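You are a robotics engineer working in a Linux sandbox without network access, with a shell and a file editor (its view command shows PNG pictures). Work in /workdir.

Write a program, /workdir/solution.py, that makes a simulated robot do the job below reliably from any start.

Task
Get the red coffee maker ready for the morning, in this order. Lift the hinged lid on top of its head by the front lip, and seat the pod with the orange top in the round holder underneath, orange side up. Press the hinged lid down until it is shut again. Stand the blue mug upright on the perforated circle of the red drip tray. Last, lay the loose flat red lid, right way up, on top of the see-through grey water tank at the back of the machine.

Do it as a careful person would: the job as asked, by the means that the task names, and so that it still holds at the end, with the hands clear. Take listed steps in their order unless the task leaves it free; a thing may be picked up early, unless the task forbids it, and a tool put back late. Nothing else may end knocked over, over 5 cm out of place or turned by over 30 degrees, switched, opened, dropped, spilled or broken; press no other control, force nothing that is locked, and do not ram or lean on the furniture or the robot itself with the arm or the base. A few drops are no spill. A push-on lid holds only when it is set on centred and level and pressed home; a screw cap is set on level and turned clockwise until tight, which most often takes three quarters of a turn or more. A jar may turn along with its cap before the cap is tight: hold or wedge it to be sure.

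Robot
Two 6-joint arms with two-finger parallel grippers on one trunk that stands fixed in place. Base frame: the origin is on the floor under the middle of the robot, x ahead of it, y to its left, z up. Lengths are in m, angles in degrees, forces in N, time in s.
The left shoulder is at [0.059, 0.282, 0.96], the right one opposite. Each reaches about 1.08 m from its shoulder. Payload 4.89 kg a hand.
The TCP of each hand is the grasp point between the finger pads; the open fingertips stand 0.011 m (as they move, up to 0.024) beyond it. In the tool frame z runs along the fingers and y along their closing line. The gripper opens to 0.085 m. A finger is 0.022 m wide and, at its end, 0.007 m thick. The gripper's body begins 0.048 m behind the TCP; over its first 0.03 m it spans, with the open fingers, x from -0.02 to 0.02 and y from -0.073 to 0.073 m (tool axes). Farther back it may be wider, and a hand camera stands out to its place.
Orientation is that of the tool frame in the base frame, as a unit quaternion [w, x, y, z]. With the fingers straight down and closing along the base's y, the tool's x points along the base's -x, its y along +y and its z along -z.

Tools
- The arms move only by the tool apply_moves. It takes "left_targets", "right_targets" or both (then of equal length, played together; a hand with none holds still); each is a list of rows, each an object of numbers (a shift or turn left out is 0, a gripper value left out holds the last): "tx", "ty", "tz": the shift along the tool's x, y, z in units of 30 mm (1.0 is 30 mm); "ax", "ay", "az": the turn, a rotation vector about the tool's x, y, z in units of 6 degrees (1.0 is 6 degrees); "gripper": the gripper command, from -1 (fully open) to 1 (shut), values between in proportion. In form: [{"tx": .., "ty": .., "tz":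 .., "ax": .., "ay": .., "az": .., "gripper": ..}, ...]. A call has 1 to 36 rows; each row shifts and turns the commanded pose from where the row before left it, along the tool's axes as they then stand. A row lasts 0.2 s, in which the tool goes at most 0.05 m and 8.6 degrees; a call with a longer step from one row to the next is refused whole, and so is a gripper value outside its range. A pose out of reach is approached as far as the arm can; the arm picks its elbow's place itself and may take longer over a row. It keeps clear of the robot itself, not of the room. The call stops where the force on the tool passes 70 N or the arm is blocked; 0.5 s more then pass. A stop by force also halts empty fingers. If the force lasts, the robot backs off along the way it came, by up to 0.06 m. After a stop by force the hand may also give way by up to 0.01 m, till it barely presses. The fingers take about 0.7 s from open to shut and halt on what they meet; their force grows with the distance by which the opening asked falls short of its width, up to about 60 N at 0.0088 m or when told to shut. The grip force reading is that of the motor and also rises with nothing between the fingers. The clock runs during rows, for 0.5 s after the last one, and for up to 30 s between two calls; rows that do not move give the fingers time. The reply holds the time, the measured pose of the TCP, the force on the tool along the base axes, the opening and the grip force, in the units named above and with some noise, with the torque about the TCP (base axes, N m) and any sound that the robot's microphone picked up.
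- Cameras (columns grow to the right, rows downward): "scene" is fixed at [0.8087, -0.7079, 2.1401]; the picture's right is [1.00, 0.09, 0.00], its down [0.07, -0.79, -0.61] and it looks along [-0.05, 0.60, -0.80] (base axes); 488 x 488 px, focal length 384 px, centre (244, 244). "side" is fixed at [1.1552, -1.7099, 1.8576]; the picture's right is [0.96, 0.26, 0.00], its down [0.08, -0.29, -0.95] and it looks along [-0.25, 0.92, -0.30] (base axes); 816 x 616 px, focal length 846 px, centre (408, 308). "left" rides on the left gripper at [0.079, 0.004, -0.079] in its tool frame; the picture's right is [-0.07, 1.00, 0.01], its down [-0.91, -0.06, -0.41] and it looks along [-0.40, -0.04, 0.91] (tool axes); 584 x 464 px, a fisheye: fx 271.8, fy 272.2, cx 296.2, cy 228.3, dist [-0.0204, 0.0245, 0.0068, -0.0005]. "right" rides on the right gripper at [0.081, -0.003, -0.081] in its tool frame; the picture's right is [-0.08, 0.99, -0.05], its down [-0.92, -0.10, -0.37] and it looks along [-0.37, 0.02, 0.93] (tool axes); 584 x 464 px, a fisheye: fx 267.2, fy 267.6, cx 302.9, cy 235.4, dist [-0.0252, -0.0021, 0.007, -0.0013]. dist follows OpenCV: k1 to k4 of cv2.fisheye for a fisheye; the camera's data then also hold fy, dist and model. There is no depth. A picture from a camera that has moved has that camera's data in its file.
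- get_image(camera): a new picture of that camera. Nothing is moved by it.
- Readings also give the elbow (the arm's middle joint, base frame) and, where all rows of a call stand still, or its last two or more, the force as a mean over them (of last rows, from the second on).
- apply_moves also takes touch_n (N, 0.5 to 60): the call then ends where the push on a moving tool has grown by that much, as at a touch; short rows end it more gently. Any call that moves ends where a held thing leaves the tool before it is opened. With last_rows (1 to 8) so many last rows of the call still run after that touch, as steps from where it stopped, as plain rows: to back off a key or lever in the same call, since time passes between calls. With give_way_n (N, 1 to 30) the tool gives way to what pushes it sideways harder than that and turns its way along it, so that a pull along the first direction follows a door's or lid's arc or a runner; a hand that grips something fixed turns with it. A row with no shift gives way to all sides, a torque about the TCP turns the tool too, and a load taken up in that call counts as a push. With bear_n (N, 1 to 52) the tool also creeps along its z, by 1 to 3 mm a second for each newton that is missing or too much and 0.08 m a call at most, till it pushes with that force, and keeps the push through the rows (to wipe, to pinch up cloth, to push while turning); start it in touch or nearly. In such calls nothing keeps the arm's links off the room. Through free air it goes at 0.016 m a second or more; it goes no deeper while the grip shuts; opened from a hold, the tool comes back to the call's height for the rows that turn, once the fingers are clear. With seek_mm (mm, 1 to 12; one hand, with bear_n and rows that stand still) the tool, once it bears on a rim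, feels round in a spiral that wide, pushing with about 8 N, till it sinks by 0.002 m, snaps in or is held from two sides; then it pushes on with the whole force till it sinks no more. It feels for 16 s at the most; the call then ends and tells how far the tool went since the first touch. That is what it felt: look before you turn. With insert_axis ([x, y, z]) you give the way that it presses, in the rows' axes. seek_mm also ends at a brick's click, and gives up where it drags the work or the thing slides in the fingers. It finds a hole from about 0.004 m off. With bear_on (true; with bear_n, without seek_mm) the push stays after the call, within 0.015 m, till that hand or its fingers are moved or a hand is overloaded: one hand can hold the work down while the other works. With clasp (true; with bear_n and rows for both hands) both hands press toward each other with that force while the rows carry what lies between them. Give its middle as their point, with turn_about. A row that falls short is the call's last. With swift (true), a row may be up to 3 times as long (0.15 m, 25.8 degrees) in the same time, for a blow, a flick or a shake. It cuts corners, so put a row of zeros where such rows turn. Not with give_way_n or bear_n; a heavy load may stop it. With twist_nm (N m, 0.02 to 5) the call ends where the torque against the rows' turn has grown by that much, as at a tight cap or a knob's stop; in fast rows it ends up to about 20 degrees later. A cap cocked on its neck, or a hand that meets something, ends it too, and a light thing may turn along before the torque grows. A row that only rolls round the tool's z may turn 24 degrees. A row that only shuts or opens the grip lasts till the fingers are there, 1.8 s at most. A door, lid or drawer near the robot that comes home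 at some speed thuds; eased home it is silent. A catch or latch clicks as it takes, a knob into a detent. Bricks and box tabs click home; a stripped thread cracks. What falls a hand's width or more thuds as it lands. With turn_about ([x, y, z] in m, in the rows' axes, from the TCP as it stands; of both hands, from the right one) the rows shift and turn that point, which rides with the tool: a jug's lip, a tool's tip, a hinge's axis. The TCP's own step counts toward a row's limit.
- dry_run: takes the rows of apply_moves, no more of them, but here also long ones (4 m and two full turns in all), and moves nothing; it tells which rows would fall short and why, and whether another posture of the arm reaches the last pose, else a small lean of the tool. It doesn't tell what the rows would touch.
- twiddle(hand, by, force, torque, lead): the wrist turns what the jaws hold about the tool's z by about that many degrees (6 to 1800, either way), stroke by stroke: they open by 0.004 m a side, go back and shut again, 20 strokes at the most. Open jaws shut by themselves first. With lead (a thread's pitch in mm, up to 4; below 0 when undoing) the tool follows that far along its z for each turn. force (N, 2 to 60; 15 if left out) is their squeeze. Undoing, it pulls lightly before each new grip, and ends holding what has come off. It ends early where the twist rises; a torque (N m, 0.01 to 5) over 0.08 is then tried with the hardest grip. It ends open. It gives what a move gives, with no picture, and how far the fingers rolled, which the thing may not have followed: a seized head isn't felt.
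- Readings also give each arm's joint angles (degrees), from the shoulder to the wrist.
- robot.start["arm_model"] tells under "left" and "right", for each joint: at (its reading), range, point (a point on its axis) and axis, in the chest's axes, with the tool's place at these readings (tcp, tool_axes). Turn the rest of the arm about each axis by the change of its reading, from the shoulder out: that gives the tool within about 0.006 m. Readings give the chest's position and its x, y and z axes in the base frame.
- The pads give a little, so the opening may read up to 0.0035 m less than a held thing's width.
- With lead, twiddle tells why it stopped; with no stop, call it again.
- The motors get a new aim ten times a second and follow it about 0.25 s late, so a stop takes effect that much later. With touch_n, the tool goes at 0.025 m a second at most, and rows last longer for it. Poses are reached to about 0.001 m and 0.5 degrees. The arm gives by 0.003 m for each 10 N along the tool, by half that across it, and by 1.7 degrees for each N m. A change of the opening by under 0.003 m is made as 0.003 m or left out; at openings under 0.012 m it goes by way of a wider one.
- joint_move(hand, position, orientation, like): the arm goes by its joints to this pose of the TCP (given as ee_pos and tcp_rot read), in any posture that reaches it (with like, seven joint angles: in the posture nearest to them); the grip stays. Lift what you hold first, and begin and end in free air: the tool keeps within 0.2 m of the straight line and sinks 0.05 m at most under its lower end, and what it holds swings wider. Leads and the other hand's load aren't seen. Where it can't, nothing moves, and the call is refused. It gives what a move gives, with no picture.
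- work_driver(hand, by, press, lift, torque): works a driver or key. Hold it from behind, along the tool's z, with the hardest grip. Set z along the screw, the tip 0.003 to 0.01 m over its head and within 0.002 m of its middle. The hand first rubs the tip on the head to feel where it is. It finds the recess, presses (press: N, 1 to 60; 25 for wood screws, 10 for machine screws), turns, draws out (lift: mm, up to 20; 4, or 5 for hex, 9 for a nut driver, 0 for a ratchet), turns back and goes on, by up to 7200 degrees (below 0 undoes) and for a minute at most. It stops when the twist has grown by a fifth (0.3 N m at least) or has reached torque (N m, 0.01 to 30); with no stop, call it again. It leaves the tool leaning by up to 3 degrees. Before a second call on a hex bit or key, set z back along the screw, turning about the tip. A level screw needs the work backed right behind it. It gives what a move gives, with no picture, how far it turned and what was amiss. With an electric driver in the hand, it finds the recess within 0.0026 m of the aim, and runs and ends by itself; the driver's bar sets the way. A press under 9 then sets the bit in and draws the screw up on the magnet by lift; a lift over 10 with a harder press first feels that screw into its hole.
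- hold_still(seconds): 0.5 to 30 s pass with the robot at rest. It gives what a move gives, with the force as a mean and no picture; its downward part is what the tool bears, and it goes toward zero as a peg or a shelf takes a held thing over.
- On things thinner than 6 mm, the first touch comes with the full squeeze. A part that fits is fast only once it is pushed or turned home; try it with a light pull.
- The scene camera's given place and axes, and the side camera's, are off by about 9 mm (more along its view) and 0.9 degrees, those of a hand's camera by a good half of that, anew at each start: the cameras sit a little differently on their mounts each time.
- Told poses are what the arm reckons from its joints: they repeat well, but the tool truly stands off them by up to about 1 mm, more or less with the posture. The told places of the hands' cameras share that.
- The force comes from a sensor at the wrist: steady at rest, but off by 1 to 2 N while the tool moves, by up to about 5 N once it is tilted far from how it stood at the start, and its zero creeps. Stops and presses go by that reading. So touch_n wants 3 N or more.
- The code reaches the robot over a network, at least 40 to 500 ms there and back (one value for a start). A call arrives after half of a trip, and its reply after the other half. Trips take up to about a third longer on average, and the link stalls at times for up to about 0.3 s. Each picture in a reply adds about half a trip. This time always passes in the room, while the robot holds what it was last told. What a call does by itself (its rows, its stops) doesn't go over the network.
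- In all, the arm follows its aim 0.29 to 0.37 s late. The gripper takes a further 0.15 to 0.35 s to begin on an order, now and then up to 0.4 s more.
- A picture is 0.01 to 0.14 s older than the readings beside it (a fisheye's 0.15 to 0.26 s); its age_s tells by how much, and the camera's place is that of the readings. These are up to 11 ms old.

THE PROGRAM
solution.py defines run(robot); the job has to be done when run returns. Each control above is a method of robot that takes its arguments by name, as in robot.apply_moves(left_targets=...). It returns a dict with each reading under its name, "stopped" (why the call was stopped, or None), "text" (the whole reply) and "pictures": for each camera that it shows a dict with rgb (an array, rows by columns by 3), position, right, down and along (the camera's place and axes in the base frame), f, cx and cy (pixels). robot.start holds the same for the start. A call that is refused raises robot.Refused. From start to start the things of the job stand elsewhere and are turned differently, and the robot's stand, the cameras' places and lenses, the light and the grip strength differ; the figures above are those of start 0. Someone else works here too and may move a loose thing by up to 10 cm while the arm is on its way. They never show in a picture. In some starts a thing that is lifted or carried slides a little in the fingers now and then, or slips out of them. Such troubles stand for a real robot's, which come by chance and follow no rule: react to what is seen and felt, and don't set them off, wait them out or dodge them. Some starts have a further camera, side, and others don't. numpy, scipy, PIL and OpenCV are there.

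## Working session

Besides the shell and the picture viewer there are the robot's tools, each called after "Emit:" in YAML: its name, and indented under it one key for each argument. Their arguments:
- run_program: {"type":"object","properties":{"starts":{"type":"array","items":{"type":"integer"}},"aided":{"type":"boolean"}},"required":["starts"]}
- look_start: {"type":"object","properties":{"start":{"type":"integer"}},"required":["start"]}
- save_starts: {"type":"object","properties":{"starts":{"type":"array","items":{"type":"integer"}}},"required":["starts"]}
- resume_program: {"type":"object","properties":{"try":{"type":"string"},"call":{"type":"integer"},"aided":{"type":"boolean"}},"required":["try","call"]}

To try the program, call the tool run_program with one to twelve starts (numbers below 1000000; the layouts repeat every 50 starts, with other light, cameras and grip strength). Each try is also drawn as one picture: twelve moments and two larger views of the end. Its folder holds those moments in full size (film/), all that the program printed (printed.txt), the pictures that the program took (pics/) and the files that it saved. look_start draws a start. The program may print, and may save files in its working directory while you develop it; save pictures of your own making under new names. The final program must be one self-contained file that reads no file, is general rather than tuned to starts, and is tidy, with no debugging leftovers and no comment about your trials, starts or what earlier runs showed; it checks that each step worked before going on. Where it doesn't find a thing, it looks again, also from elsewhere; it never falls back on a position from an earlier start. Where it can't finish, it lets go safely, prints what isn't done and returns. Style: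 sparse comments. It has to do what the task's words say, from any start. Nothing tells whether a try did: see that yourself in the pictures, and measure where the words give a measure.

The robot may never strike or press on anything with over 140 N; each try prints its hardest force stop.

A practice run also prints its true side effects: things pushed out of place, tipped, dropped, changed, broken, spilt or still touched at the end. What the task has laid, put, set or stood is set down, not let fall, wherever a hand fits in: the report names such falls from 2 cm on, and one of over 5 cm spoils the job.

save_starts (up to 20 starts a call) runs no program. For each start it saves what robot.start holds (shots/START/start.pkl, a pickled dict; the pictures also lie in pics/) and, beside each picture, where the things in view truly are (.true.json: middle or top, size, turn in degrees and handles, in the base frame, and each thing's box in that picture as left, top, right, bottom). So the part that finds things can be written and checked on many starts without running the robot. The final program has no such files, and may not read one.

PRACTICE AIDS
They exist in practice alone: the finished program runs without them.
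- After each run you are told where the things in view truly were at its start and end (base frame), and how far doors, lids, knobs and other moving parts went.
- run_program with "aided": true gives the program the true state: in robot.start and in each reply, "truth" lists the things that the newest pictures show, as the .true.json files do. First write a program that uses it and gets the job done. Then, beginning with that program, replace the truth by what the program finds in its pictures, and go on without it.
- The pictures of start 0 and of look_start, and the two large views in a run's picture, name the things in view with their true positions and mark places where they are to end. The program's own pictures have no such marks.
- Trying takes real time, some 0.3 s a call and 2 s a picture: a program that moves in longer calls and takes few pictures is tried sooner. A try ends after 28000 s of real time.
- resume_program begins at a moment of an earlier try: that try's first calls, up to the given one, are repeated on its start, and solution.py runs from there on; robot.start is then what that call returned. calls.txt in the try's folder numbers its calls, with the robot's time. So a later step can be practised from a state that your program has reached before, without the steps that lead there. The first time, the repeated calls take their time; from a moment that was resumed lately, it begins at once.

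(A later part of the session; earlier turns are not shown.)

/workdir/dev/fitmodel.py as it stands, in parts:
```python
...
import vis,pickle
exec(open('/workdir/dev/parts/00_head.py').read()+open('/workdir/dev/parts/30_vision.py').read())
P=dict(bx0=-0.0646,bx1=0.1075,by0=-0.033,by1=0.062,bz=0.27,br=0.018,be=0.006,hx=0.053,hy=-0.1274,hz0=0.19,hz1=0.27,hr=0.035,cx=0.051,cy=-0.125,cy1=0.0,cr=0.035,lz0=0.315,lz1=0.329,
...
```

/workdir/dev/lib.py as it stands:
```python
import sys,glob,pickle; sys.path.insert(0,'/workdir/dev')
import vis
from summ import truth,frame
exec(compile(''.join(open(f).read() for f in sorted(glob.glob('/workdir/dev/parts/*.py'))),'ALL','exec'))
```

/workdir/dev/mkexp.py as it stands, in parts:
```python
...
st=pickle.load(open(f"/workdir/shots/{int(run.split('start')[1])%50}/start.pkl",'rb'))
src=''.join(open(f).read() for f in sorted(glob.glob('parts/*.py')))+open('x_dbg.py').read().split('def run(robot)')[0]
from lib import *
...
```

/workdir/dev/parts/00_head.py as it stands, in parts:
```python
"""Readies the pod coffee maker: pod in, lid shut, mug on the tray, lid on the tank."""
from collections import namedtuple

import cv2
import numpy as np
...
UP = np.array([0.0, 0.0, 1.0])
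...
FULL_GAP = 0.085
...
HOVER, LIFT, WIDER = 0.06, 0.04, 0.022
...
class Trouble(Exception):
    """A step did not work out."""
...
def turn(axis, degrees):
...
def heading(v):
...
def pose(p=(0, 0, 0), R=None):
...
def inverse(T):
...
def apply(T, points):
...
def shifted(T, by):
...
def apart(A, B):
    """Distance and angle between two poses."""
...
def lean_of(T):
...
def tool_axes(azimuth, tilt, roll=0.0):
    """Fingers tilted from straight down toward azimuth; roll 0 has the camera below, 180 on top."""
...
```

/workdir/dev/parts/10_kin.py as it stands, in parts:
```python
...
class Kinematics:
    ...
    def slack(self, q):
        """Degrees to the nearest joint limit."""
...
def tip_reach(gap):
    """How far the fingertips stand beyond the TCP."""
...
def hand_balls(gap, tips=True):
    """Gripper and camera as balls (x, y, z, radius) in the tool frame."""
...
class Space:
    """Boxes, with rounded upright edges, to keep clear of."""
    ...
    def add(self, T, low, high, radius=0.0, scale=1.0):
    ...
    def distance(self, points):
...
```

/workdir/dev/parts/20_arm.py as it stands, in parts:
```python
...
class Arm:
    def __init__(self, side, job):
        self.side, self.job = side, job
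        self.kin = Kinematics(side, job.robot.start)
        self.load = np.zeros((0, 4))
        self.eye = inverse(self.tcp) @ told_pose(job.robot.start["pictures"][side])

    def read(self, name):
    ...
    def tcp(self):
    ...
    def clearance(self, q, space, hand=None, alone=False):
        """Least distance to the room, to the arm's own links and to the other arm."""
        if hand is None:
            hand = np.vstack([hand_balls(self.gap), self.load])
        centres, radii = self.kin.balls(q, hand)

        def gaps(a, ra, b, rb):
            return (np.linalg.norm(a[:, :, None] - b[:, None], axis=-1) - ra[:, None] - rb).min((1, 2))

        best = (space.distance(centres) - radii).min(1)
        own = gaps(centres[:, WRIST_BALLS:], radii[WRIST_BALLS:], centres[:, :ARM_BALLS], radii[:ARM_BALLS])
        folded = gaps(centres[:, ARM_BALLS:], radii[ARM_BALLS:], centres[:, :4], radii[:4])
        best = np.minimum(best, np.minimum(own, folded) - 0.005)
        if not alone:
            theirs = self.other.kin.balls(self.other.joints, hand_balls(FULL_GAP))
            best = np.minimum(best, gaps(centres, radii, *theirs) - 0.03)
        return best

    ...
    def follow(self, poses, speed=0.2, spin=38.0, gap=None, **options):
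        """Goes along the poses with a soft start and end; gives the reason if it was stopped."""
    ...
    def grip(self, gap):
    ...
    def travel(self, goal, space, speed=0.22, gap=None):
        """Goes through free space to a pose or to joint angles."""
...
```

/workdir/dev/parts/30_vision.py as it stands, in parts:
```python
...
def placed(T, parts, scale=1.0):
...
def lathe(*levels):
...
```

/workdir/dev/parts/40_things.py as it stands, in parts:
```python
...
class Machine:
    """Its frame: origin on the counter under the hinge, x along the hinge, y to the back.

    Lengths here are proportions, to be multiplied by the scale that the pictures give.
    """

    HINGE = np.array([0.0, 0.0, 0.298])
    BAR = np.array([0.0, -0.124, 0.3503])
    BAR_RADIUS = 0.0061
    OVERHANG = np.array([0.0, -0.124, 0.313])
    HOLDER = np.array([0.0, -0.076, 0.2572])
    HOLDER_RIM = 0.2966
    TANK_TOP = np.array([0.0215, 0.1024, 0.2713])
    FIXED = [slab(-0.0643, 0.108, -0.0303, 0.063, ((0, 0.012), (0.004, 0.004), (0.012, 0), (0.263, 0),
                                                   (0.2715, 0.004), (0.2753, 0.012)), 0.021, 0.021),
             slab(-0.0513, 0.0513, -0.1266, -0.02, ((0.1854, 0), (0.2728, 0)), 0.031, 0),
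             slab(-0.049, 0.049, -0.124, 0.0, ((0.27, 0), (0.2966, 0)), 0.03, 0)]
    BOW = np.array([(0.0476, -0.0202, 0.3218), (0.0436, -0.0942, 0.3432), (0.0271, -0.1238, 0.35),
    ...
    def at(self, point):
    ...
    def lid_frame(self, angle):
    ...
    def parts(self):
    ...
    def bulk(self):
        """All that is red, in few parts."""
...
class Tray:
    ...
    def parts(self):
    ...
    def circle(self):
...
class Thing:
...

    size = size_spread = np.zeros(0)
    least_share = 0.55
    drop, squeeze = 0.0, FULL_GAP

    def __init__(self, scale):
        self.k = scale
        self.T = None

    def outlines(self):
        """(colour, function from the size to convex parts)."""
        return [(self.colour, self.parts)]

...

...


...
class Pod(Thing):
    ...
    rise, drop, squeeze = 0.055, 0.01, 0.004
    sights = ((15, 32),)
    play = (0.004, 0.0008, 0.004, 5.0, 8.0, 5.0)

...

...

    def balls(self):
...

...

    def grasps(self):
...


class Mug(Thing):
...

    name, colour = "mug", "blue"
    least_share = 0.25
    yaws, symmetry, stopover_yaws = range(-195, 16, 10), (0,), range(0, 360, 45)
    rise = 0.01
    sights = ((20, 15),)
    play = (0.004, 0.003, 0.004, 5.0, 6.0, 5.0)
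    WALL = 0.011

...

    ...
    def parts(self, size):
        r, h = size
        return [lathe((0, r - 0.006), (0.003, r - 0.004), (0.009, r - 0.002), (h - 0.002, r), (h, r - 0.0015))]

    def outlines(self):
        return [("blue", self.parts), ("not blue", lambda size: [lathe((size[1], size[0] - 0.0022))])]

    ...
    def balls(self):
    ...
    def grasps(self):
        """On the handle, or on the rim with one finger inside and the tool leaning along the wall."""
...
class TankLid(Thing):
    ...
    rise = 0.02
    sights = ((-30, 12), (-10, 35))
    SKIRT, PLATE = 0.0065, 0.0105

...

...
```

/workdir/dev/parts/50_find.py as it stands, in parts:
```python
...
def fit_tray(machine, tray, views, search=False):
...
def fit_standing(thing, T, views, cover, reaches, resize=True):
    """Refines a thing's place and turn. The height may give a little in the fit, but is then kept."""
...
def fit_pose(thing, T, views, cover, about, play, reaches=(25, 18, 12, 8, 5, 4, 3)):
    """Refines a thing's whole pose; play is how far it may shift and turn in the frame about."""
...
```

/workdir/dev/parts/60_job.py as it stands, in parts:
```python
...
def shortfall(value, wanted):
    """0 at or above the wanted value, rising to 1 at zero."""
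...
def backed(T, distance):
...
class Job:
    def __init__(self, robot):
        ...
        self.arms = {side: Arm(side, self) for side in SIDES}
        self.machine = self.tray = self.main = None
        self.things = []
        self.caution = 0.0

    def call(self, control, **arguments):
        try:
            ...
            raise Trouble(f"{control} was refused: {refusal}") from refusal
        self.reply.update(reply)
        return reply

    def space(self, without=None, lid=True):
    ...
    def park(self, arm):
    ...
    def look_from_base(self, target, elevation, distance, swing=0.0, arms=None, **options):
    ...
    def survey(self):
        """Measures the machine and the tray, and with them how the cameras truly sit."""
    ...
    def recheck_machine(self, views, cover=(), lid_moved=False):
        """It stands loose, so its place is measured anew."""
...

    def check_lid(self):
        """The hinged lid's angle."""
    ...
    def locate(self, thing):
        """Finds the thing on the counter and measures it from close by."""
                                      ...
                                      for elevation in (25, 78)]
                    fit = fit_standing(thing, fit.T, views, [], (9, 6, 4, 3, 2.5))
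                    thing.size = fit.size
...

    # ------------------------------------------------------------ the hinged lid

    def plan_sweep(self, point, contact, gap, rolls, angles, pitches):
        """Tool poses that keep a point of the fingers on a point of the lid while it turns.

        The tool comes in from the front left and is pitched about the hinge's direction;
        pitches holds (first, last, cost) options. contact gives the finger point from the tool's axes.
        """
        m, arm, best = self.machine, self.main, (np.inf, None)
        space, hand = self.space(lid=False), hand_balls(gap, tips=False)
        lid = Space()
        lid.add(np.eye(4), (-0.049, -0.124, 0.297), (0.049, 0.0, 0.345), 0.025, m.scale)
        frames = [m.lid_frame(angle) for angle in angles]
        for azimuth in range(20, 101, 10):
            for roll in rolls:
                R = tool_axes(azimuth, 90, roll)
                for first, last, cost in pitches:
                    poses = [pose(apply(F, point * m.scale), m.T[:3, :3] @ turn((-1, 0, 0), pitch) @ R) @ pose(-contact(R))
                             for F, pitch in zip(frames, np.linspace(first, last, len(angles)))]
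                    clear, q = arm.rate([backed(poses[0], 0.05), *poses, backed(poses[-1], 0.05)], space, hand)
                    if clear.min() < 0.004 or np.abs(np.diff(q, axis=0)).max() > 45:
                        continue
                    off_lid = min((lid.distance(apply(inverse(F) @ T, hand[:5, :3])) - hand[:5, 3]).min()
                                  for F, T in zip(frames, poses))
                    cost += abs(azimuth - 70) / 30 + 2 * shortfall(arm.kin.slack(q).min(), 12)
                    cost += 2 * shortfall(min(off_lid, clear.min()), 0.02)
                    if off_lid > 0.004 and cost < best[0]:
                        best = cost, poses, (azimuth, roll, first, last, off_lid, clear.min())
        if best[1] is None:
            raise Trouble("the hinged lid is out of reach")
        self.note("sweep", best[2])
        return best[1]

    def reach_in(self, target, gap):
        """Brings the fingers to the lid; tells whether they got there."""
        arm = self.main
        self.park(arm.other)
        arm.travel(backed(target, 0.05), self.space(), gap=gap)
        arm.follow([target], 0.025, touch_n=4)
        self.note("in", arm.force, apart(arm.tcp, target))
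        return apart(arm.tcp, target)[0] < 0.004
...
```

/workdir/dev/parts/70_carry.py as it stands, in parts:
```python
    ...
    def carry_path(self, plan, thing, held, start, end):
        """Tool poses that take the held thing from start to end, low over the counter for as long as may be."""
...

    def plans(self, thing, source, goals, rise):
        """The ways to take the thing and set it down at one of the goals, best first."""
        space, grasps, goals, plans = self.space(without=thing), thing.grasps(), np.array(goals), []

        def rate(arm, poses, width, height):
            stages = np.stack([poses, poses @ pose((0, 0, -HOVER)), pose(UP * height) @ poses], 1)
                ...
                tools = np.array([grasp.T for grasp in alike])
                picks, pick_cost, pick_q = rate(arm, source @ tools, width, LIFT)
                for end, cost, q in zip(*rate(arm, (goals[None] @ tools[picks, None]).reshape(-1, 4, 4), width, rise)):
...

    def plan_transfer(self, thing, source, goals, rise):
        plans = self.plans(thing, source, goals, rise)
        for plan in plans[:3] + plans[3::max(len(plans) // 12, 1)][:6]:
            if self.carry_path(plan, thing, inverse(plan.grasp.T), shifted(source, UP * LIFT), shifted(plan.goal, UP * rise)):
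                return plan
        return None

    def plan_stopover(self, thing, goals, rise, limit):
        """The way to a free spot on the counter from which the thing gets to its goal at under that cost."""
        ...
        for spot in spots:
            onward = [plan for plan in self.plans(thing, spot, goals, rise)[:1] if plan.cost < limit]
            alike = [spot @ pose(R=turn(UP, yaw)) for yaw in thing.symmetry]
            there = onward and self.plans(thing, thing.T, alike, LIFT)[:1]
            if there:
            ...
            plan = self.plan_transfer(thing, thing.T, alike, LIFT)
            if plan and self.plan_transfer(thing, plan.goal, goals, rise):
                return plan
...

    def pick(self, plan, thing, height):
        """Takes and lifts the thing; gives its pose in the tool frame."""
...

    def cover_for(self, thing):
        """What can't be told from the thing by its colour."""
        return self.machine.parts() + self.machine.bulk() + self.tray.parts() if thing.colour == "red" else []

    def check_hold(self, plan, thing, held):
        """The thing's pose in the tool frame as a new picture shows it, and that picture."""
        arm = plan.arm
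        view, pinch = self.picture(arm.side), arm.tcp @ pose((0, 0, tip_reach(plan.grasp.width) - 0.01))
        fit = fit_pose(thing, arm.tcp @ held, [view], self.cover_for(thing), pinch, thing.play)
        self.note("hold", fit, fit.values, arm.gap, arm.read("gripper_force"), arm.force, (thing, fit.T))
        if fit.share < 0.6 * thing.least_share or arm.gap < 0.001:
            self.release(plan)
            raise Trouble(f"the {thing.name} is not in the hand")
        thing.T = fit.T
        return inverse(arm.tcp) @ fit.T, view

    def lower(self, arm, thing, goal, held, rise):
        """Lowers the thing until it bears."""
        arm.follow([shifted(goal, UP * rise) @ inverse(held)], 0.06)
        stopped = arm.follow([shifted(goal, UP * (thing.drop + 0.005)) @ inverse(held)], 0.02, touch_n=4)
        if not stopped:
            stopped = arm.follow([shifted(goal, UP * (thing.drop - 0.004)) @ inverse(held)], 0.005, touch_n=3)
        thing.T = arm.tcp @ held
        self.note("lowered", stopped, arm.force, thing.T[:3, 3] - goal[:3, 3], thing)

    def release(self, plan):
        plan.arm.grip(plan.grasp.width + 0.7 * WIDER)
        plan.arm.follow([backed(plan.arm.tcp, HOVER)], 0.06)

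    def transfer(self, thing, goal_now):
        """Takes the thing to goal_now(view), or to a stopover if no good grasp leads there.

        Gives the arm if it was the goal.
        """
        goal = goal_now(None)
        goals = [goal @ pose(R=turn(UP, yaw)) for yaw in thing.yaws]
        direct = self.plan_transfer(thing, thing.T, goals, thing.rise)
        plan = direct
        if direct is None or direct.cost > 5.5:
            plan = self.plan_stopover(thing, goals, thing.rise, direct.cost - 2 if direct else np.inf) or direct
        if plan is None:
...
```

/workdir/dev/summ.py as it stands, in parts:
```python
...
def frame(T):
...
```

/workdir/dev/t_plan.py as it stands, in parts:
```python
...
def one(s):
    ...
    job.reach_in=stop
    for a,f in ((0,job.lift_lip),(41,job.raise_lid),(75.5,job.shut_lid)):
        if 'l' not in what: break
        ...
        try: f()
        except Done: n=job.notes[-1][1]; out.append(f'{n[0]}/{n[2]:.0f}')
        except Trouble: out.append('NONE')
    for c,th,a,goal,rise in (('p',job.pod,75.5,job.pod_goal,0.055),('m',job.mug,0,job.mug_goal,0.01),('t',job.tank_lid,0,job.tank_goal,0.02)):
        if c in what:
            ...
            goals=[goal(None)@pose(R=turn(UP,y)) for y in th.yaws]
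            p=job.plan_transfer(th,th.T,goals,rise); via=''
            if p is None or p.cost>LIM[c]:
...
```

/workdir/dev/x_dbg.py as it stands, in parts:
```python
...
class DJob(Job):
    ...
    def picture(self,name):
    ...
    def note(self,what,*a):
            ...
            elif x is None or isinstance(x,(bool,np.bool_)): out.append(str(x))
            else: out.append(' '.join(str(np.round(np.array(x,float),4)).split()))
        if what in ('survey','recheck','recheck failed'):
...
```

```bash
cd /workdir/dev; python3 - <<'E'
p='parts/40_things.py'; s=open(p).read()
s=s.replace("lathe((0, r - 0.006), (0.003, r - 0.004), (0.009, r - 0.002), (h - 0.002, r), (h, r - 0.0015))","lathe((0, r - 0.0046), (0.002, r - 0.002), (0.006, r - 0.0006), (h - 0.002, r), (h, r - 0.002))")
s=s.replace("lathe((size[1], size[0] - 0.0022))","lathe((size[1] - 0.001, size[0] - 0.0007))")
s=s.replace("""    OVERHANG = np.array([0.0, -0.124, 0.313])
""","""    LIP = np.array([0.0, -0.124, 0.313])
    RECESS, RECESS_RADIUS = np.array([-0.019, -0.094, 0.3048]), 0.03  # the rounded corner under the lip
""")
s=s.replace("    rise = 0.01\n","    rise = 0.014\n").replace("play = (0.004, 0.003, 0.004, 5.0, 6.0, 5.0)","play = (0.002, 0.001, 0.002, 3.0, 6.0, 3.0)").replace("least_share = 0.25","least_share = 0.28")
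open(p,'w').write(s)
p='parts/60_job.py'; s=open(p).read()
a=s.index('    # ------------------------------------------------------------ the hinged lid')
s=s[:a]+'''    # ------------------------------------------------------------ the hinged lid

    def best_course(self, courses, gap):
        """Of the courses (cost, lid angles, tool poses), the poses that the arm follows with most ease."""
        m, arm, best = self.machine, self.main, (np.inf, None)
        space, hand, lid = self.space(lid=False), hand_balls(gap, tips=False), Space()
        lid.add(np.eye(4), (-0.049, -0.124, 0.297), (0.049, 0.0, 0.345), 0.025, m.scale)
        for cost, angles, poses in courses:
            clear, q = arm.rate([backed(poses[0], 0.05), *poses, backed(poses[-1], 0.05)], space, hand)
            if clear.min() < 0.004 or np.abs(np.diff(q, axis=0)).max() > 50:
                continue
            off_lid = min((lid.distance(apply(inverse(m.lid_frame(angle)) @ T, hand[:5, :3])) - hand[:5, 3]).min()
                          for angle, T in zip(angles, poses))
            cost += 2 * shortfall(arm.kin.slack(q).min(), 12) + 2 * shortfall(min(off_lid, clear.min()), 0.02)
            if off_lid > 0.004 and cost < best[0]:
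                best = cost, poses
        if best[1] is None:
            raise Trouble("the hinged lid is out of reach")
        self.note("course", best[0])
        return best[1]

    def sweeps(self, point, contact, rolls, angles, pitches):
        """Courses that keep a point of the fingers on a point of the lid while it turns.

        The tool comes in from the front left and is pitched about the hinge's direction;
        pitches holds (first, last, cost) options. contact gives the finger point from the tool's axes.
        """
        m = self.machine
        places = [apply(m.lid_frame(angle), point * m.scale) for angle in angles]
        for azimuth, roll, (first, last, cost) in product(range(20, 101, 10), rolls, pitches):
            R = tool_axes(azimuth, 90, roll)
            poses = [pose(place, m.T[:3, :3] @ turn((-1, 0, 0), pitch) @ R) @ pose(-contact(R))
                     for place, pitch in zip(places, np.linspace(first, last, len(angles)))]
            yield cost + abs(azimuth - 70) / 30, angles, poses

    def reach_in(self, poses, gap):
        """Brings the fingers to the lid; tells whether they got there."""
        arm = self.main
        self.park(arm.other)
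        arm.travel(backed(poses[0], 0.05), self.space(), gap=gap)
        arm.follow([backed(poses[0], 0.01)], 0.025, touch_n=5)
        arm.follow(poses, 0.008, touch_n=5)
        self.note("in", arm.force, apart(arm.tcp, poses[-1]))
        return apart(arm.tcp, poses[-1])[0] < 0.004

    def lift_lip(self, higher):
        """Slips one finger under the lip, twists it to free the catch (a pull would tip the machine) and lifts."""
        m, gap, twist = self.machine, 0.08, 45.0
        first = m.angle * (m.angle > 1.5)
        angles = [first, first, *np.linspace(first, 41, 9)]
        stages = [(0.003, 0.0005, 0), (0.011, 0.002, 0)] + [(0.011, 0.002, twist)] * 9

        def course(azimuth, roll):
            R = tool_axes(azimuth, 90, roll)
            edge = (m.RECESS - m.RECESS_RADIUS * R[:, 2]) * m.scale + UP * higher
            lower_tip = pose((0, -np.sign(R[2, 1]) * (gap / 2 + 0.0035), tip_reach(gap)))
            poses = [m.lid_frame(angle) @ pose(edge + depth * R[:, 2] + up * UP, R @ turn(UP, -twisted)) @ inverse(lower_tip)
                     for angle, (depth, up, twisted) in zip(angles, stages)]
            return abs(azimuth - 52) / 10, angles, poses

        poses = self.best_course((course(*way) for way in product((42, 47, 52, 57), (-90, 90))), gap)
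        if self.reach_in(poses[:2], gap):
            fingertip = apply(poses[1], (0, -np.sign(poses[1][2, 1]) * (gap / 2 + 0.0035), 0))
            about = pose(fingertip, poses[1][:3, :3])
            self.main.follow([about @ pose(R=turn(UP, -part)) @ inverse(about) @ poses[1]
                              for part in np.linspace(0, twist, 16)], 0.02, 12)
            self.note("twisted", self.main.force)
            self.main.follow(poses[3:], 0.02, touch_n=10)
            self.note("swept", self.main.force, apart(self.main.tcp, poses[-1]))

    def raise_lid(self):
        """Pushes the half open lid on from below its lip."""
        def on_tips(R):
            return np.array([0.009 * R[1, 0] / max(abs(R[1, 0]), 0.2), -0.002 * np.sign(R[2, 1]), tip_reach(0)])

        pitches = [(pitch, pitch, abs(pitch - 10) / 20) for pitch in (10, 0, -10)]
        angles = np.linspace(self.machine.angle - 4, 76, 9)
        poses = self.best_course(self.sweeps(Machine.LIP, on_tips, (-90, 90), angles, pitches), 0)
        if self.reach_in(poses[:1], 0):
            self.main.follow(poses[1:], 0.025, touch_n=8)

    def open_lid(self):
        for higher in (0, 0.0015, -0.0015, 0.003, -0.003, 0, 0):
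            if self.machine.angle > 69:
                return
            if self.machine.angle < 25:
                self.lift_lip(higher)
            else:
                self.raise_lid()
            self.main.follow([backed(self.main.tcp, 0.05)], 0.06)
            self.check_lid()
        raise Trouble("the hinged lid does not open")

    def shut_lid(self):
        """Leads the lid down with the side of the shut fingers and presses until the catch takes."""
        def on_side(R):
            return np.array([-np.sign(R[2, 0]) * (0.011 + Machine.BAR_RADIUS * self.machine.scale), 0, tip_reach(0) - 0.015])

        arm = self.main
        for presses in ((10, 18), (18, 28), (28, 40), (40, 52)):
            m, clicks = self.machine, self.clicks
            pitches = [(max(m.angle + lead, 5), 5, (27 - lead) / 25) for lead in (22, 7, -8, -23, -35)]
            poses = self.best_course(self.sweeps(m.BAR, on_side, (0, 180), np.linspace(m.angle + 7, 5, 14), pitches), 0)
            home = shifted(poses[-1], m.at(m.BAR) - apply(m.lid_frame(5), m.BAR * m.scale))
            if self.reach_in(poses[:1], 0) and not arm.follow(poses[1:], 0.025, touch_n=presses[0]):
                for press in presses:
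                    if self.clicks == clicks:
                        arm.follow([home, shifted(home, -UP * (0.002 + 0.00017 * press))], 0.008, touch_n=press)
                        self.note("pressed", press, arm.force, arm.tcp[2, 3] - home[2, 3])
            arm.follow([shifted(arm.tcp, UP * 0.014), backed(shifted(arm.tcp, UP * 0.017), 0.05)], 0.05)
            if self.check_lid() < (0.8 if self.clicks == clicks else 2.0):
                return
        raise Trouble("the hinged lid does not stay shut")

'''
s=s.replace("""        self.caution = 0.0

    def call""","""        self.caution, self.clicks = 0.0, 0

    def call""").replace("""        self.reply.update(reply)
""","""        self.reply.update(reply)
        self.clicks += "click" in reply["text"]
""")
s=s.replace("fit = fit_standing(thing, fit.T, views, [], (9, 6, 4, 3, 2.5))","fit = fit_standing(thing, fit.T, views[:2], [], (9, 6, 4, 3, 2.5))")
open(p,'w').write(s)
p='parts/00_head.py'; s=open(p).read()
s=s.replace("from collections import namedtuple\n","from collections import namedtuple\nfrom itertools import product\n")
open(p,'w').write(s)
p='t_plan.py'; s=open(p).read()
s=s.replace("(0,job.lift_lip)","(0,lambda:job.lift_lip(0))").replace("n=job.notes[-1][1]; out.append(f'{n[0]}/{n[2]:.0f}')","out.append(f'{job.notes[-1][1]:.1f}')").replace("job.mug_goal,0.01)","job.mug_goal,0.014)")
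open(p,'w').write(s)
E
grep -h SOUND ../runs/010_start12/log.txt | head -3; python3 t_plan.py l | paste -sd' ' | fold -w 200
```

```text
[57 p18 147s] SOUND heard: click
0: 0.0 0.3 1.9 1: 0.0 0.2 0.9 2: 0.0 0.2 0.5 3: 0.0 0.2 1.2 4: 0.1 0.0 1.2 5: 0.0 0.3 1.2 6: 0.0 0.3 1.2 7: 0.4 0.3 0.5 8: 0.0 0.3 0.9 9: 0.0 0.1 1.5 10: 0.0 0.3 1.2 11: 0.0 0.1 0.6 12: 0.0 0.0 2.5 13
: 0.0 0.3 0.9 14: 0.0 0.2 1.2 15: 0.0 0.0 2.5 16: 0.5 0.3 0.5 17: 0.0 0.3 0.9 18: 0.0 0.3 1.2 19: 0.0 0.2 1.2 20: 0.0 0.3 1.5 21: 0.0 0.3 1.4 22: 0.0 0.3 1.5 23: 0.0 0.3 1.2 24: 0.0 0.1 1.2 25: 0.0 0.
3 0.9 26: 0.0 0.3 1.5 27: 0.0 0.3 0.5 28: 0.0 0.3 1.2 29: 0.0 0.3 1.5 30: 0.0 0.3 1.2 31: 0.0 0.3 1.2 32: 0.0 0.3 0.9 33: 0.0 0.3 1.2 34: 0.0 0.7 1.9 35: 0.0 0.2 0.9 36: 0.0 0.3 0.5 37: 0.0 0.3 1.2 38
: 0.0 0.3 0.5 39: 0.0 0.3 1.2 40: 0.0 0.3 0.5 41: 0.0 0.3 1.2 42: 0.0 0.3 1.5 43: 0.0 0.3 1.5 44: 0.0 0.2 1.5 45: 0.0 0.3 0.9 46: 0.0 0.3 0.5 47: 0.0 0.3 1.5 48: 0.0 0.3 0.5 49: 0.0 0.3 0.9
```

```bash
cd /workdir/dev; python3 - <<'E'
p='parts/70_carry.py'; s=open(p).read()
a=s.index('    def pick(self')
s=s[:a]+'''    def cover_for(self, thing):
        """What may hide the thing, or can't be told from it by its colour."""
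        m = self.machine
        if thing is self.mug and np.linalg.norm(thing.T[:3, 3] - self.tray.circle()) < 0.08:
            return m.parts()[1:3]
        return m.parts() + m.bulk() + self.tray.parts() if thing.colour == "red" else []

    def pick(self, plan, thing):
        """Takes and lifts the thing; gives its pose in the tool frame."""
        arm, grasp = plan.arm, plan.grasp
        self.park(arm.other)
        arm.travel(backed(thing.T @ grasp.T, HOVER), self.space(), gap=grasp.width + WIDER)
        hover, view = arm.tcp, self.picture(arm.side)
        fit = fit_standing(thing, thing.T, [view], self.cover_for(thing), (22, 15, 10, 6, 4, 3), resize=False)
        self.note("hover", fit, apart(fit.T, thing.T))
        if fit.share < 0.7 * thing.least_share or apart(fit.T, thing.T)[0] > 0.012:
            raise Trouble(f"the {thing.name} is no longer where it was")
        thing.T = fit.T if thing is self.tank_lid else pose(fit.T[:3, 3], thing.T[:3, :3])
        self.note("pick", thing)
        arm.follow([backed(thing.T @ grasp.T, 0.045), thing.T @ grasp.T], 0.025, touch_n=4)
        self.note("down", arm.force, apart(arm.tcp, thing.T @ grasp.T))
        if apart(arm.tcp, thing.T @ grasp.T)[0] > 0.005:
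            arm.follow([hover], 0.08)
            raise Trouble(f"the fingers met something on the way to the {thing.name}")
        held = inverse(arm.tcp) @ thing.T
        arm.grip(grasp.width - thing.squeeze)
        self.note("gripped", arm.gap, arm.read("gripper_force"), arm.force)
        arm.follow([shifted(arm.tcp, UP * self.lift_at(thing, thing.T))], 0.06)
        return self.check_hold(plan, thing, held)[0]

    def lift_at(self, thing, T):
        return LIFT if T[2, 3] < self.machine.counter + 0.01 else thing.rise

    def check_hold(self, plan, thing, held):
        """The thing's pose in the tool frame as a new picture shows it, and that picture."""
        arm = plan.arm
        thing.T = arm.tcp @ held
        view, pinch = self.picture(arm.side), arm.tcp @ pose((0, 0, tip_reach(plan.grasp.width) - 0.01))
        fit = fit_pose(thing, thing.T, [view], self.cover_for(thing), pinch, thing.play)
        self.note("hold", fit, fit.values * np.repeat([1000, 1], 3), arm.gap, arm.read("gripper_force"), arm.force, (thing, fit.T))
        if fit.share < 0.6 * thing.least_share or arm.gap < 0.001:
            self.release(plan)
            raise Trouble(f"the {thing.name} is not in the hand")
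        thing.T = fit.T
        return inverse(arm.tcp) @ fit.T, view

    def carry(self, plan, thing, held, end):
        """Takes the held thing to end, the last stretch by feel. Gives its hold, and a picture if it got there."""
        arm = plan.arm
        for _ in range(4):
            path = self.carry_path(plan, thing, held, thing.T, end)
            if path is None:
                break
            far = [i for i, T in enumerate(path) if apart(T, path[-1])[0] > 0.12 or apart(T, path[-1])[1] > 40]
            last_stretch = len(far) < 3
            if last_stretch:
                stopped = arm.follow(path, 0.025, 20, touch_n=6)
            else:
                stopped = arm.follow(path[:far[-1] + 1], 0.15, 30)
            self.note("carried", last_stretch, stopped)
            if stopped and last_stretch:
                passed = int(np.argmin([apart(T, arm.tcp)[0] for T in path]))
                arm.follow([path[max(passed - 2, 0)]], 0.04)
            held, view = self.check_hold(plan, thing, held)
            if last_stretch and not stopped:
                return held, view
        return held, None

    def lower(self, arm, thing, goal, held, offsets=()):
        """Lowers the thing until it bears; where it bears too early, tries the offsets beside the goal."""
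        def above(height):
            return goal @ pose((*offset, height)) @ inverse(held)

        drop = thing.drop * (goal[2, 3] > self.machine.counter + 0.01)
        for offset in ((0, 0), *offsets):
            height = max((arm.tcp @ held)[2, 3] - goal[2, 3], drop + 0.005) + 0.003 * any(offset)
            arm.follow([shifted(arm.tcp, UP * 0.003 * any(offset)), above(height)], 0.03)
            if not arm.follow([above(drop + 0.008)], 0.02, touch_n=4):
                arm.follow([above(drop - 0.004)], 0.005, touch_n=3.5)
            thing.T = arm.tcp @ held
            self.note("lowered", self.reply["stopped"], arm.force, (thing.T[:3, 3] - goal[:3, 3]) * 1000, thing)
            if thing.T[2, 3] - goal[2, 3] < drop + 0.0035:
                return

    def release(self, plan):
        plan.arm.grip(plan.grasp.width + 0.7 * WIDER)
        plan.arm.follow([backed(plan.arm.tcp, HOVER)], 0.06)

    def transfer(self, thing, goal_now):
        """Takes the thing to goal_now(view), or to a stopover if no good grasp leads there."""
        goal, source = goal_now(), thing.T
        goals = [goal @ pose(R=turn(UP, yaw)) for yaw in thing.yaws]
        plan = direct = self.plan_transfer(thing, source, goals)
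        if direct is None or direct.cost > 5.5:
            plan = self.plan_stopover(thing, goals, direct.cost - 2 if direct else np.inf) or direct
        if plan is None:
            raise Trouble(f"no grasp takes the {thing.name} to its place")
        self.note("plan", thing.name, plan.cost, plan.arm.side, plan is not direct, 180 - lean_of(plan.grasp.T), plan.grasp.width)
        self.last_arm, held = plan.arm, self.pick(plan, thing)
        for end in (plan.goal, source):
            held, view = self.carry(plan, thing, held, shifted(end, UP * self.lift_at(thing, end)))
            if view is not None:
                if plan is direct and end is plan.goal:
                    self.lower(plan.arm, thing, goal_now(view) @ inverse(goal) @ end, held, thing.offsets)
                else:
                    self.lower(plan.arm, thing, end, held)
                break
        else:
            plan.arm.follow([shifted(plan.arm.tcp, UP * (self.machine.counter - thing.T[2, 3]))], 0.025, touch_n=4)
        self.release(plan)

    def pod_goal(self, view=None):
        if view is not None:
            self.recheck_machine([view], placed(self.pod.T, self.pod.parts(None)))
        return pose(self.machine.at(Machine.HOLDER), self.machine.T[:3, :3])

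    def mug_goal(self, view=None):
        return pose(self.tray.circle(), self.machine.T[:3, :3])

    def tank_goal(self, view=None):
        return pose(self.machine.at(Machine.TANK_TOP - UP * TankLid.SKIRT), self.machine.T[:3, :3])

    def inspect(self, thing, goal):
        """Measures the thing at its goal; tells whether it is there at all."""
        arm, target = self.last_arm, goal[:3, 3] + UP * thing.seen_at
        views = [self.picture(arm.side)]
        views += filter(None, (self.look_from_base(target, elevation, 0.24, swing, [arm]) for swing, elevation in thing.sights))
        thing.T = pose(goal[:3, 3], turn(UP, heading(thing.T[:, 0])))
        fit = fit_pose(thing, thing.T, views, self.cover_for(thing), pose(target), (0.01, 0.01, 0.005, 6, 6, 6))
        self.note("inspect", fit, (fit.T[:3, 3] - goal[:3, 3]) * 1000, (thing, fit.T))
        thing.T = fit.T
        return fit.share > 0.6 * thing.least_share

    def bring(self, thing, goal_now):
        at_goal, why = False, f"the {thing.name} does not sit right"
        for _ in range(7):
            try:
                if not at_goal:
                    self.locate(thing)
                self.transfer(thing, goal_now)
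            except Trouble as trouble:
                why = str(trouble)
                self.note("TROUBLE", why)
            goal = goal_now()
            at_goal = thing.T is not None and apart(thing.T, goal)[0] < 0.08 and self.inspect(thing, goal)
            if at_goal and thing.sits_at(goal):
                return
        raise Trouble(why)

    def work(self):
        self.survey()
        self.open_lid()
        self.bring(self.pod, self.pod_goal)
        self.shut_lid()
        self.recheck_tray()
        self.bring(self.mug, self.mug_goal)
        self.bring(self.tank_lid, self.tank_goal)
        for arm in self.arms.values():
            self.park(arm)
'''
s=s.replace("def plans(self, thing, source, goals, rise):","def plans(self, thing, source, goals):")
s=s.replace("        space, grasps, goals, plans = self.space(without=thing), thing.grasps(), np.array(goals), []\n","        space, grasps, goals, plans = self.space(without=thing), thing.grasps(), np.array(goals), []\n        lift, rise = self.lift_at(thing, source), self.lift_at(thing, goals[0])\n")
s=s.replace("rate(arm, source @ tools, width, LIFT)","rate(arm, source @ tools, width, lift)")
s=s.replace('''    def plan_transfer(self, thing, source, goals, rise):
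        plans = self.plans(thing, source, goals, rise)
        for plan in plans[:3] + plans[3::max(len(plans) // 12, 1)][:6]:
            if self.carry_path(plan, thing, inverse(plan.grasp.T), shifted(source, UP * LIFT), shifted(plan.goal, UP * rise)):
''','''    def plan_transfer(self, thing, source, goals):
        plans = self.plans(thing, source, goals)
        for plan in plans[:3] + plans[3::max(len(plans) // 12, 1)][:6]:
            ends = [shifted(T, UP * self.lift_at(thing, T)) for T in (source, plan.goal)]
            if self.carry_path(plan, thing, inverse(plan.grasp.T), *ends):
''')
s=s.replace("def plan_stopover(self, thing, goals, rise, limit)","def plan_stopover(self, thing, goals, limit)").replace("spot, goals, rise)","spot, goals)").replace("alike, LIFT)","alike)").replace("plan.goal, goals, rise)","plan.goal, goals)")
open(p,'w').write(s)

p='parts/40_things.py'; s=open(p).read()
s=s.replace("    drop, squeeze = 0.0, FULL_GAP\n","    drop, squeeze = 0.0, FULL_GAP\n    offsets = ((0, -0.003), (0, 0.003), (-0.003, 0), (0.003, 0), (0, -0.0055), (0, 0.0055), (0, 0.0001))\n")
s=s.replace('''    def outlines(self):
        """(colour''','''    def sits_at(self, goal):
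        x, y, z = apply(inverse(goal) @ self.T, UP * self.seen_at) - UP * self.seen_at
        return (np.array([np.hypot(x, y), abs(z), lean_of(self.T)]) < self.tolerance).all()

    def outlines(self):
        """(colour''')
s=s.replace("    sights = ((15, 32),)\n","    sights, tolerance = ((15, 32),), (0.008, 0.004, 10.0)\n")
s=s.replace("    rise = 0.014\n    sights = ((20, 15),)\n","    rise, offsets = 0.014, ()\n    sights, tolerance = ((20, 15),), (0.012, 0.007, 6.0)\n")
s=s.replace("    sights = ((-30, 12), (-10, 35))\n","    sights, tolerance = ((-30, 12), (-10, 35)), (0.009, 0.003, 2.0)\n")
open(p,'w').write(s)

p='parts/60_job.py'; s=open(p).read()
s=s.replace("self.machine = self.tray = self.main = None","self.machine = self.tray = self.main = self.last_arm = None")
s=s.replace('''    def check_lid(self):''','''    def recheck_tray(self):
        views = [self.look_from_base(self.tray.circle(), 35, 0.3, swing, [self.main]) for swing in (0, 35)]
        tray, fit = fit_tray(self.machine, self.tray, [*filter(None, views), self.picture("scene")], search=True)
        self.note("tray", fit, (tray.circle() - self.tray.circle()) * 1000)
        if fit.share > 0.35:
            self.tray = tray

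    def check_lid(self):''')
open(p,'w').write(s)
p='parts/20_arm.py'; s=open(p).read()
s=s.replace("        self.load = np.zeros((0, 4))\n","").replace("""        if hand is None:
            hand = np.vstack([hand_balls(self.gap), self.load])
        centres, radii = self.kin.balls(q, hand)""","""        centres, radii = self.kin.balls(q, hand_balls(self.gap) if hand is None else hand)""")
open(p,'w').write(s)
p='t_plan.py'; s=open(p).read()
s=s.replace("goals,rise","goals"); open(p,'w').write(s)
p='x_dbg.py'; s=open(p).read()
s=s.replace("np.round(np.array(x,float),4)","np.round(np.array(x,float),4 if np.abs(x).min()<0.1 and np.size(x)<3 else 1)"); open(p,'w').write(s)
E
./build.sh parts/*.py x_dbg.py
```

```text
(no output)
```

Emit:
run_program:
  starts: [3,21,1,0]
  aided: true

```text
start 3: the program ran to its end; ended at 497 s after 187 calls; force stops 0; side effects: none; picture: runs/020_start3/film.png
truly, at the start (base frame, m): coffee maker lid middle [0.865, 0.152, 1.221], turned to -0.0 degrees (shut 0.0, open 80.0); mild coffee pod middle [0.772, -0.064, 0.944], turned -103.0 degrees; pod holder top [0.857, 0.138, 1.162], turned -31.0 degrees; mug middle [0.606, -0.477, 0.97], turned 37.0 degrees; drip tray top [0.843, 0.116, 0.957], turned -28.0 degrees; water tank lid middle [0.864, -0.128, 0.933], turned 71.0 degrees; coffee maker water tank middle [0.96, 0.27, 1.075], turned 149.0 degrees
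truly, at the end (base frame, m): coffee maker lid middle [0.86, 0.152, 1.221], turned to 0.3 degrees (shut 0.0, open 80.0); mild coffee pod middle [0.849, 0.138, 1.183], turned -126.0 degrees; mug middle [0.837, 0.1, 1.006], turned -111.0 degrees; drip tray top [0.842, 0.115, 0.957], turned -29.0 degrees; water tank lid middle [0.968, 0.259, 1.18], turned 144.0 degrees; coffee maker water tank middle [0.967, 0.257, 1.075], turned 143.0 degrees
truly, parts that move: coffee maker lid turns from 0 (shut) to 80 (open) degrees: -0 at the start, -0 to 75.9 on the way, 0.3 at the end; eight ounce brew button slides from 0 (shut) to 2 (open) mm: -0 at the start, -0 to -0 on the way, -0 at the end; six ounce brew button slides from 0 (shut) to 2 (open) mm: -0 at the start, -0 to -0 on the way, -0 at the end; coffee maker power button slides from 0 (shut) to 2 (open) mm: -0 at the start, -0 to -0 on the way, -0 at the end; tap lever turns from 0 (shut) to 55 (open) degrees: 0 at the start, 0 to 0 on the way, 0 at the end; tap spout turns from 0 (shut) to -60 (open) degrees: 0 at the start, 0 to 0 on the way, 0 at the end; drying rack link turns from 0 (shut) to 85 (open) degrees: -0 at the start, -0 to -0 on the way, -0 at the end; drying rack link turns from 0 (shut) to 85 (open) degrees: 0 at the start, 0 to 0 on the way, 0 at the end

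start 21: the program ran to its end; ended at 337 s after 141 calls; force stops 0; side effects: none; picture: runs/020_start21/film.png
truly, at the start (base frame, m): coffee maker lid middle [0.795, 0.251, 1.361], turned to -0.0 degrees (shut 0.0, open 80.0); mild coffee pod middle [0.694, -0.062, 1.054], turned -128.0 degrees; mug middle [0.578, -0.273, 1.085], turned 83.0 degrees; drip tray top [0.776, 0.197, 1.07], turned -8.0 degrees; water tank lid middle [0.849, -0.085, 1.042], turned -32.0 degrees; coffee maker water tank middle [0.88, 0.395, 1.2], turned 157.0 degrees; pod coffee maker middle [0.842, 0.306, 1.183], turned -23.0 degrees; coffee maker drip tray middle [0.797, 0.191, 1.05], turned -8.0 degrees; eight ounce brew button middle [0.878, 0.244, 1.198], slid to -0.0 (shut 0.0, open 0.002); six ounce brew button middle [0.878, 0.244, 1.164], slid to -0.0 (shut 0.0, open 0.002); coffee maker power button middle [0.878, 0.244, 1.125], slid to -0.0 (shut 0.0, open 0.002); mug middle [0.901, -0.404, 1.083], turned 152.0 degrees
truly, at the end (base frame, m): coffee maker lid middle [0.792, 0.252, 1.361], turned to 0.3 degrees (shut 0.0, open 80.0); mild coffee pod middle [0.782, 0.236, 1.318], turned -110.0 degrees; pod holder top [0.784, 0.235, 1.295], turned -24.0 degrees; mug middle [0.762, 0.208, 1.124], turned 142.0 degrees; drip tray top [0.776, 0.197, 1.07], turned -8.0 degrees; water tank lid middle [0.879, 0.394, 1.315], turned -23.0 degrees; coffee maker water tank middle [0.88, 0.394, 1.2], turned 156.0 degrees
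truly, parts that move: coffee maker lid turns from 0 (shut) to 80 (open) degrees: -0 at the start, -0 to 76.6 on the way, 0.3 at the end; eight ounce brew button slides from 0 (shut) to 2 (open) mm: -0 at the start, -0 to -0 on the way, -0 at the end; six ounce brew button slides from 0 (shut) to 2 (open) mm: -0 at the start, -0 to -0 on the way, -0 at the end; coffee maker power button slides from 0 (shut) to 2 (open) mm: -0 at the start, -0 to -0 on the way, -0 at the end; tap lever turns from 0 (shut) to 55 (open) degrees: 0 at the start, 0 to 0 on the way, 0 at the end; tap spout turns from 0 (shut) to -60 (open) degrees: 0 at the start, 0 to 0 on the way, 0 at the end; drying rack link turns from 0 (shut) to 85 (open) degrees: -0 at the start, -0 to -0 on the way, -0 at the end; drying rack link turns from 0 (shut) to 85 (open) degrees: -0 at the start, -0 to -0 on the way, -0 at the end

start 1: the program ran to its end; ended at 364 s after 153 calls; force stops 0; side effects: none; picture: runs/020_start1/film.png
truly, at the start (base frame, m): coffee maker lid middle [0.8, 0.362, 1.223], turned to -0.0 degrees (shut 0.0, open 80.0); mild coffee pod middle [0.698, 0.029, 0.928], turned -19.0 degrees; pod holder top [0.794, 0.346, 1.16], turned -19.0 degrees; mug middle [0.713, -0.389, 0.952], turned -152.0 degrees; drip tray top [0.786, 0.32, 0.939], turned -14.0 degrees; water tank lid middle [0.88, -0.013, 0.916], turned -114.0 degrees; coffee maker water tank middle [0.873, 0.506, 1.068], turned 161.0 degrees
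truly, at the end (base frame, m): coffee maker lid middle [0.799, 0.363, 1.223], turned to 0.2 degrees (shut 0.0, open 80.0); mild coffee pod middle [0.794, 0.347, 1.182], turned -7.0 degrees; pod holder top [0.793, 0.347, 1.16], turned -20.0 degrees; mug middle [0.783, 0.302, 0.986], turned -107.0 degrees; drip tray top [0.786, 0.32, 0.939], turned -14.0 degrees; water tank lid middle [0.873, 0.505, 1.179], turned -20.0 degrees; coffee maker water tank middle [0.873, 0.506, 1.068], turned 160.0 degrees
truly, parts that move: coffee maker lid turns from 0 (shut) to 80 (open) degrees: -0 at the start, -0 to 76.2 on the way, 0.2 at the end; eight ounce brew button slides from 0 (shut) to 2 (open) mm: -0 at the start, -0 to -0 on the way, -0 at the end; six ounce brew button slides from 0 (shut) to 2 (open) mm: -0 at the start, -0 to -0 on the way, -0 at the end; coffee maker power button slides from 0 (shut) to 2 (open) mm: -0 at the start, -0 to -0 on the way, -0 at the end; tap lever turns from 0 (shut) to 55 (open) degrees: 0 at the start, 0 to 0 on the way, 0 at the end; tap spout turns from 0 (shut) to -60 (open) degrees: 0 at the start, 0 to 0 on the way, 0 at the end; drying rack link turns from 0 (shut) to 85 (open) degrees: -0 at the start, -0 to -0 on the way, -0 at the end; drying rack link turns from 0 (shut) to 85 (open) degrees: -0 at the start, -0 to -0 on the way, -0 at the end

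start 0: the program ran to its end; ended at 387 s after 185 calls; force stops 0; side effects: pod tipped; picture: runs/020_start0/film.png
truly, at the start (base frame, m): coffee maker lid middle [0.873, 0.19, 1.343], turned to -0.0 degrees (shut 0.0, open 80.0); mild coffee pod middle [0.841, -0.068, 1.046], turned -44.0 degrees; mug middle [0.644, -0.504, 1.076], turned -8.0 degrees; drip tray top [0.848, 0.155, 1.062], turned -33.0 degrees; water tank lid middle [0.878, -0.203, 1.034], turned -44.0 degrees; coffee maker water tank middle [0.966, 0.319, 1.187], turned 153.0 degrees; pod coffee maker middle [0.923, 0.239, 1.171], turned -28.0 degrees; coffee maker drip tray middle [0.864, 0.142, 1.043], turned -33.0 degrees
truly, at the end (base frame, m): coffee maker lid middle [0.904, 0.251, 1.383], turned to 77.2 degrees (shut 0.0, open 80.0); mild coffee pod middle [0.866, -0.028, 1.044], turned -35.0 degrees; mug middle [0.644, -0.504, 1.076], turned -8.0 degrees; drip tray top [0.848, 0.155, 1.062], turned -33.0 degrees; water tank lid middle [0.878, -0.203, 1.034], turned -44.0 degrees; coffee maker water tank middle [0.966, 0.319, 1.187], turned 152.0 degrees; pod coffee maker middle [0.922, 0.24, 1.171], turned -28.0 degrees; eight ounce brew button middle [0.952, 0.177, 1.186], slid to -0.0 (shut 0.0, open 0.002); six ounce brew button middle [0.952, 0.177, 1.152], slid to -0.0 (shut 0.0, open 0.002); coffee maker power button middle [0.952, 0.177, 1.115], slid to -0.0 (shut 0.0, open 0.002); coffee maker plug middle [0.996, 0.389, 1.038], turned 42.0 degrees; coffee maker drip tray middle [0.864, 0.142, 1.043], turned -33.0 degrees; coffee maker cord middle [1.042, 0.396, 1.038]; paper towel roll middle [1.13, 0.508, 1.188], turned -37.0 degrees
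truly, parts that move: coffee maker lid turns from 0 (shut) to 80 (open) degrees: -0 at the start, -0 to 77.2 on the way, 77.2 at the end; eight ounce brew button slides from 0 (shut) to 2 (open) mm: -0 at the start, -0 to -0 on the way, -0 at the end; six ounce brew button slides from 0 (shut) to 2 (open) mm: -0 at the start, -0 to -0 on the way, -0 at the end; coffee maker power button slides from 0 (shut) to 2 (open) mm: -0 at the start, -0 to -0 on the way, -0 at the end; tap lever turns from 0 (shut) to 55 (open) degrees: 0 at the start, 0 to 0 on the way, 0 at the end; tap spout turns from 0 (shut) to -60 (open) degrees: 0 at the start, 0 to 0 on the way, 0 at the end
e 1678, in bring
    raise Trouble(why)
<run_path>.Trouble: the pod is nowhere to be seen
```

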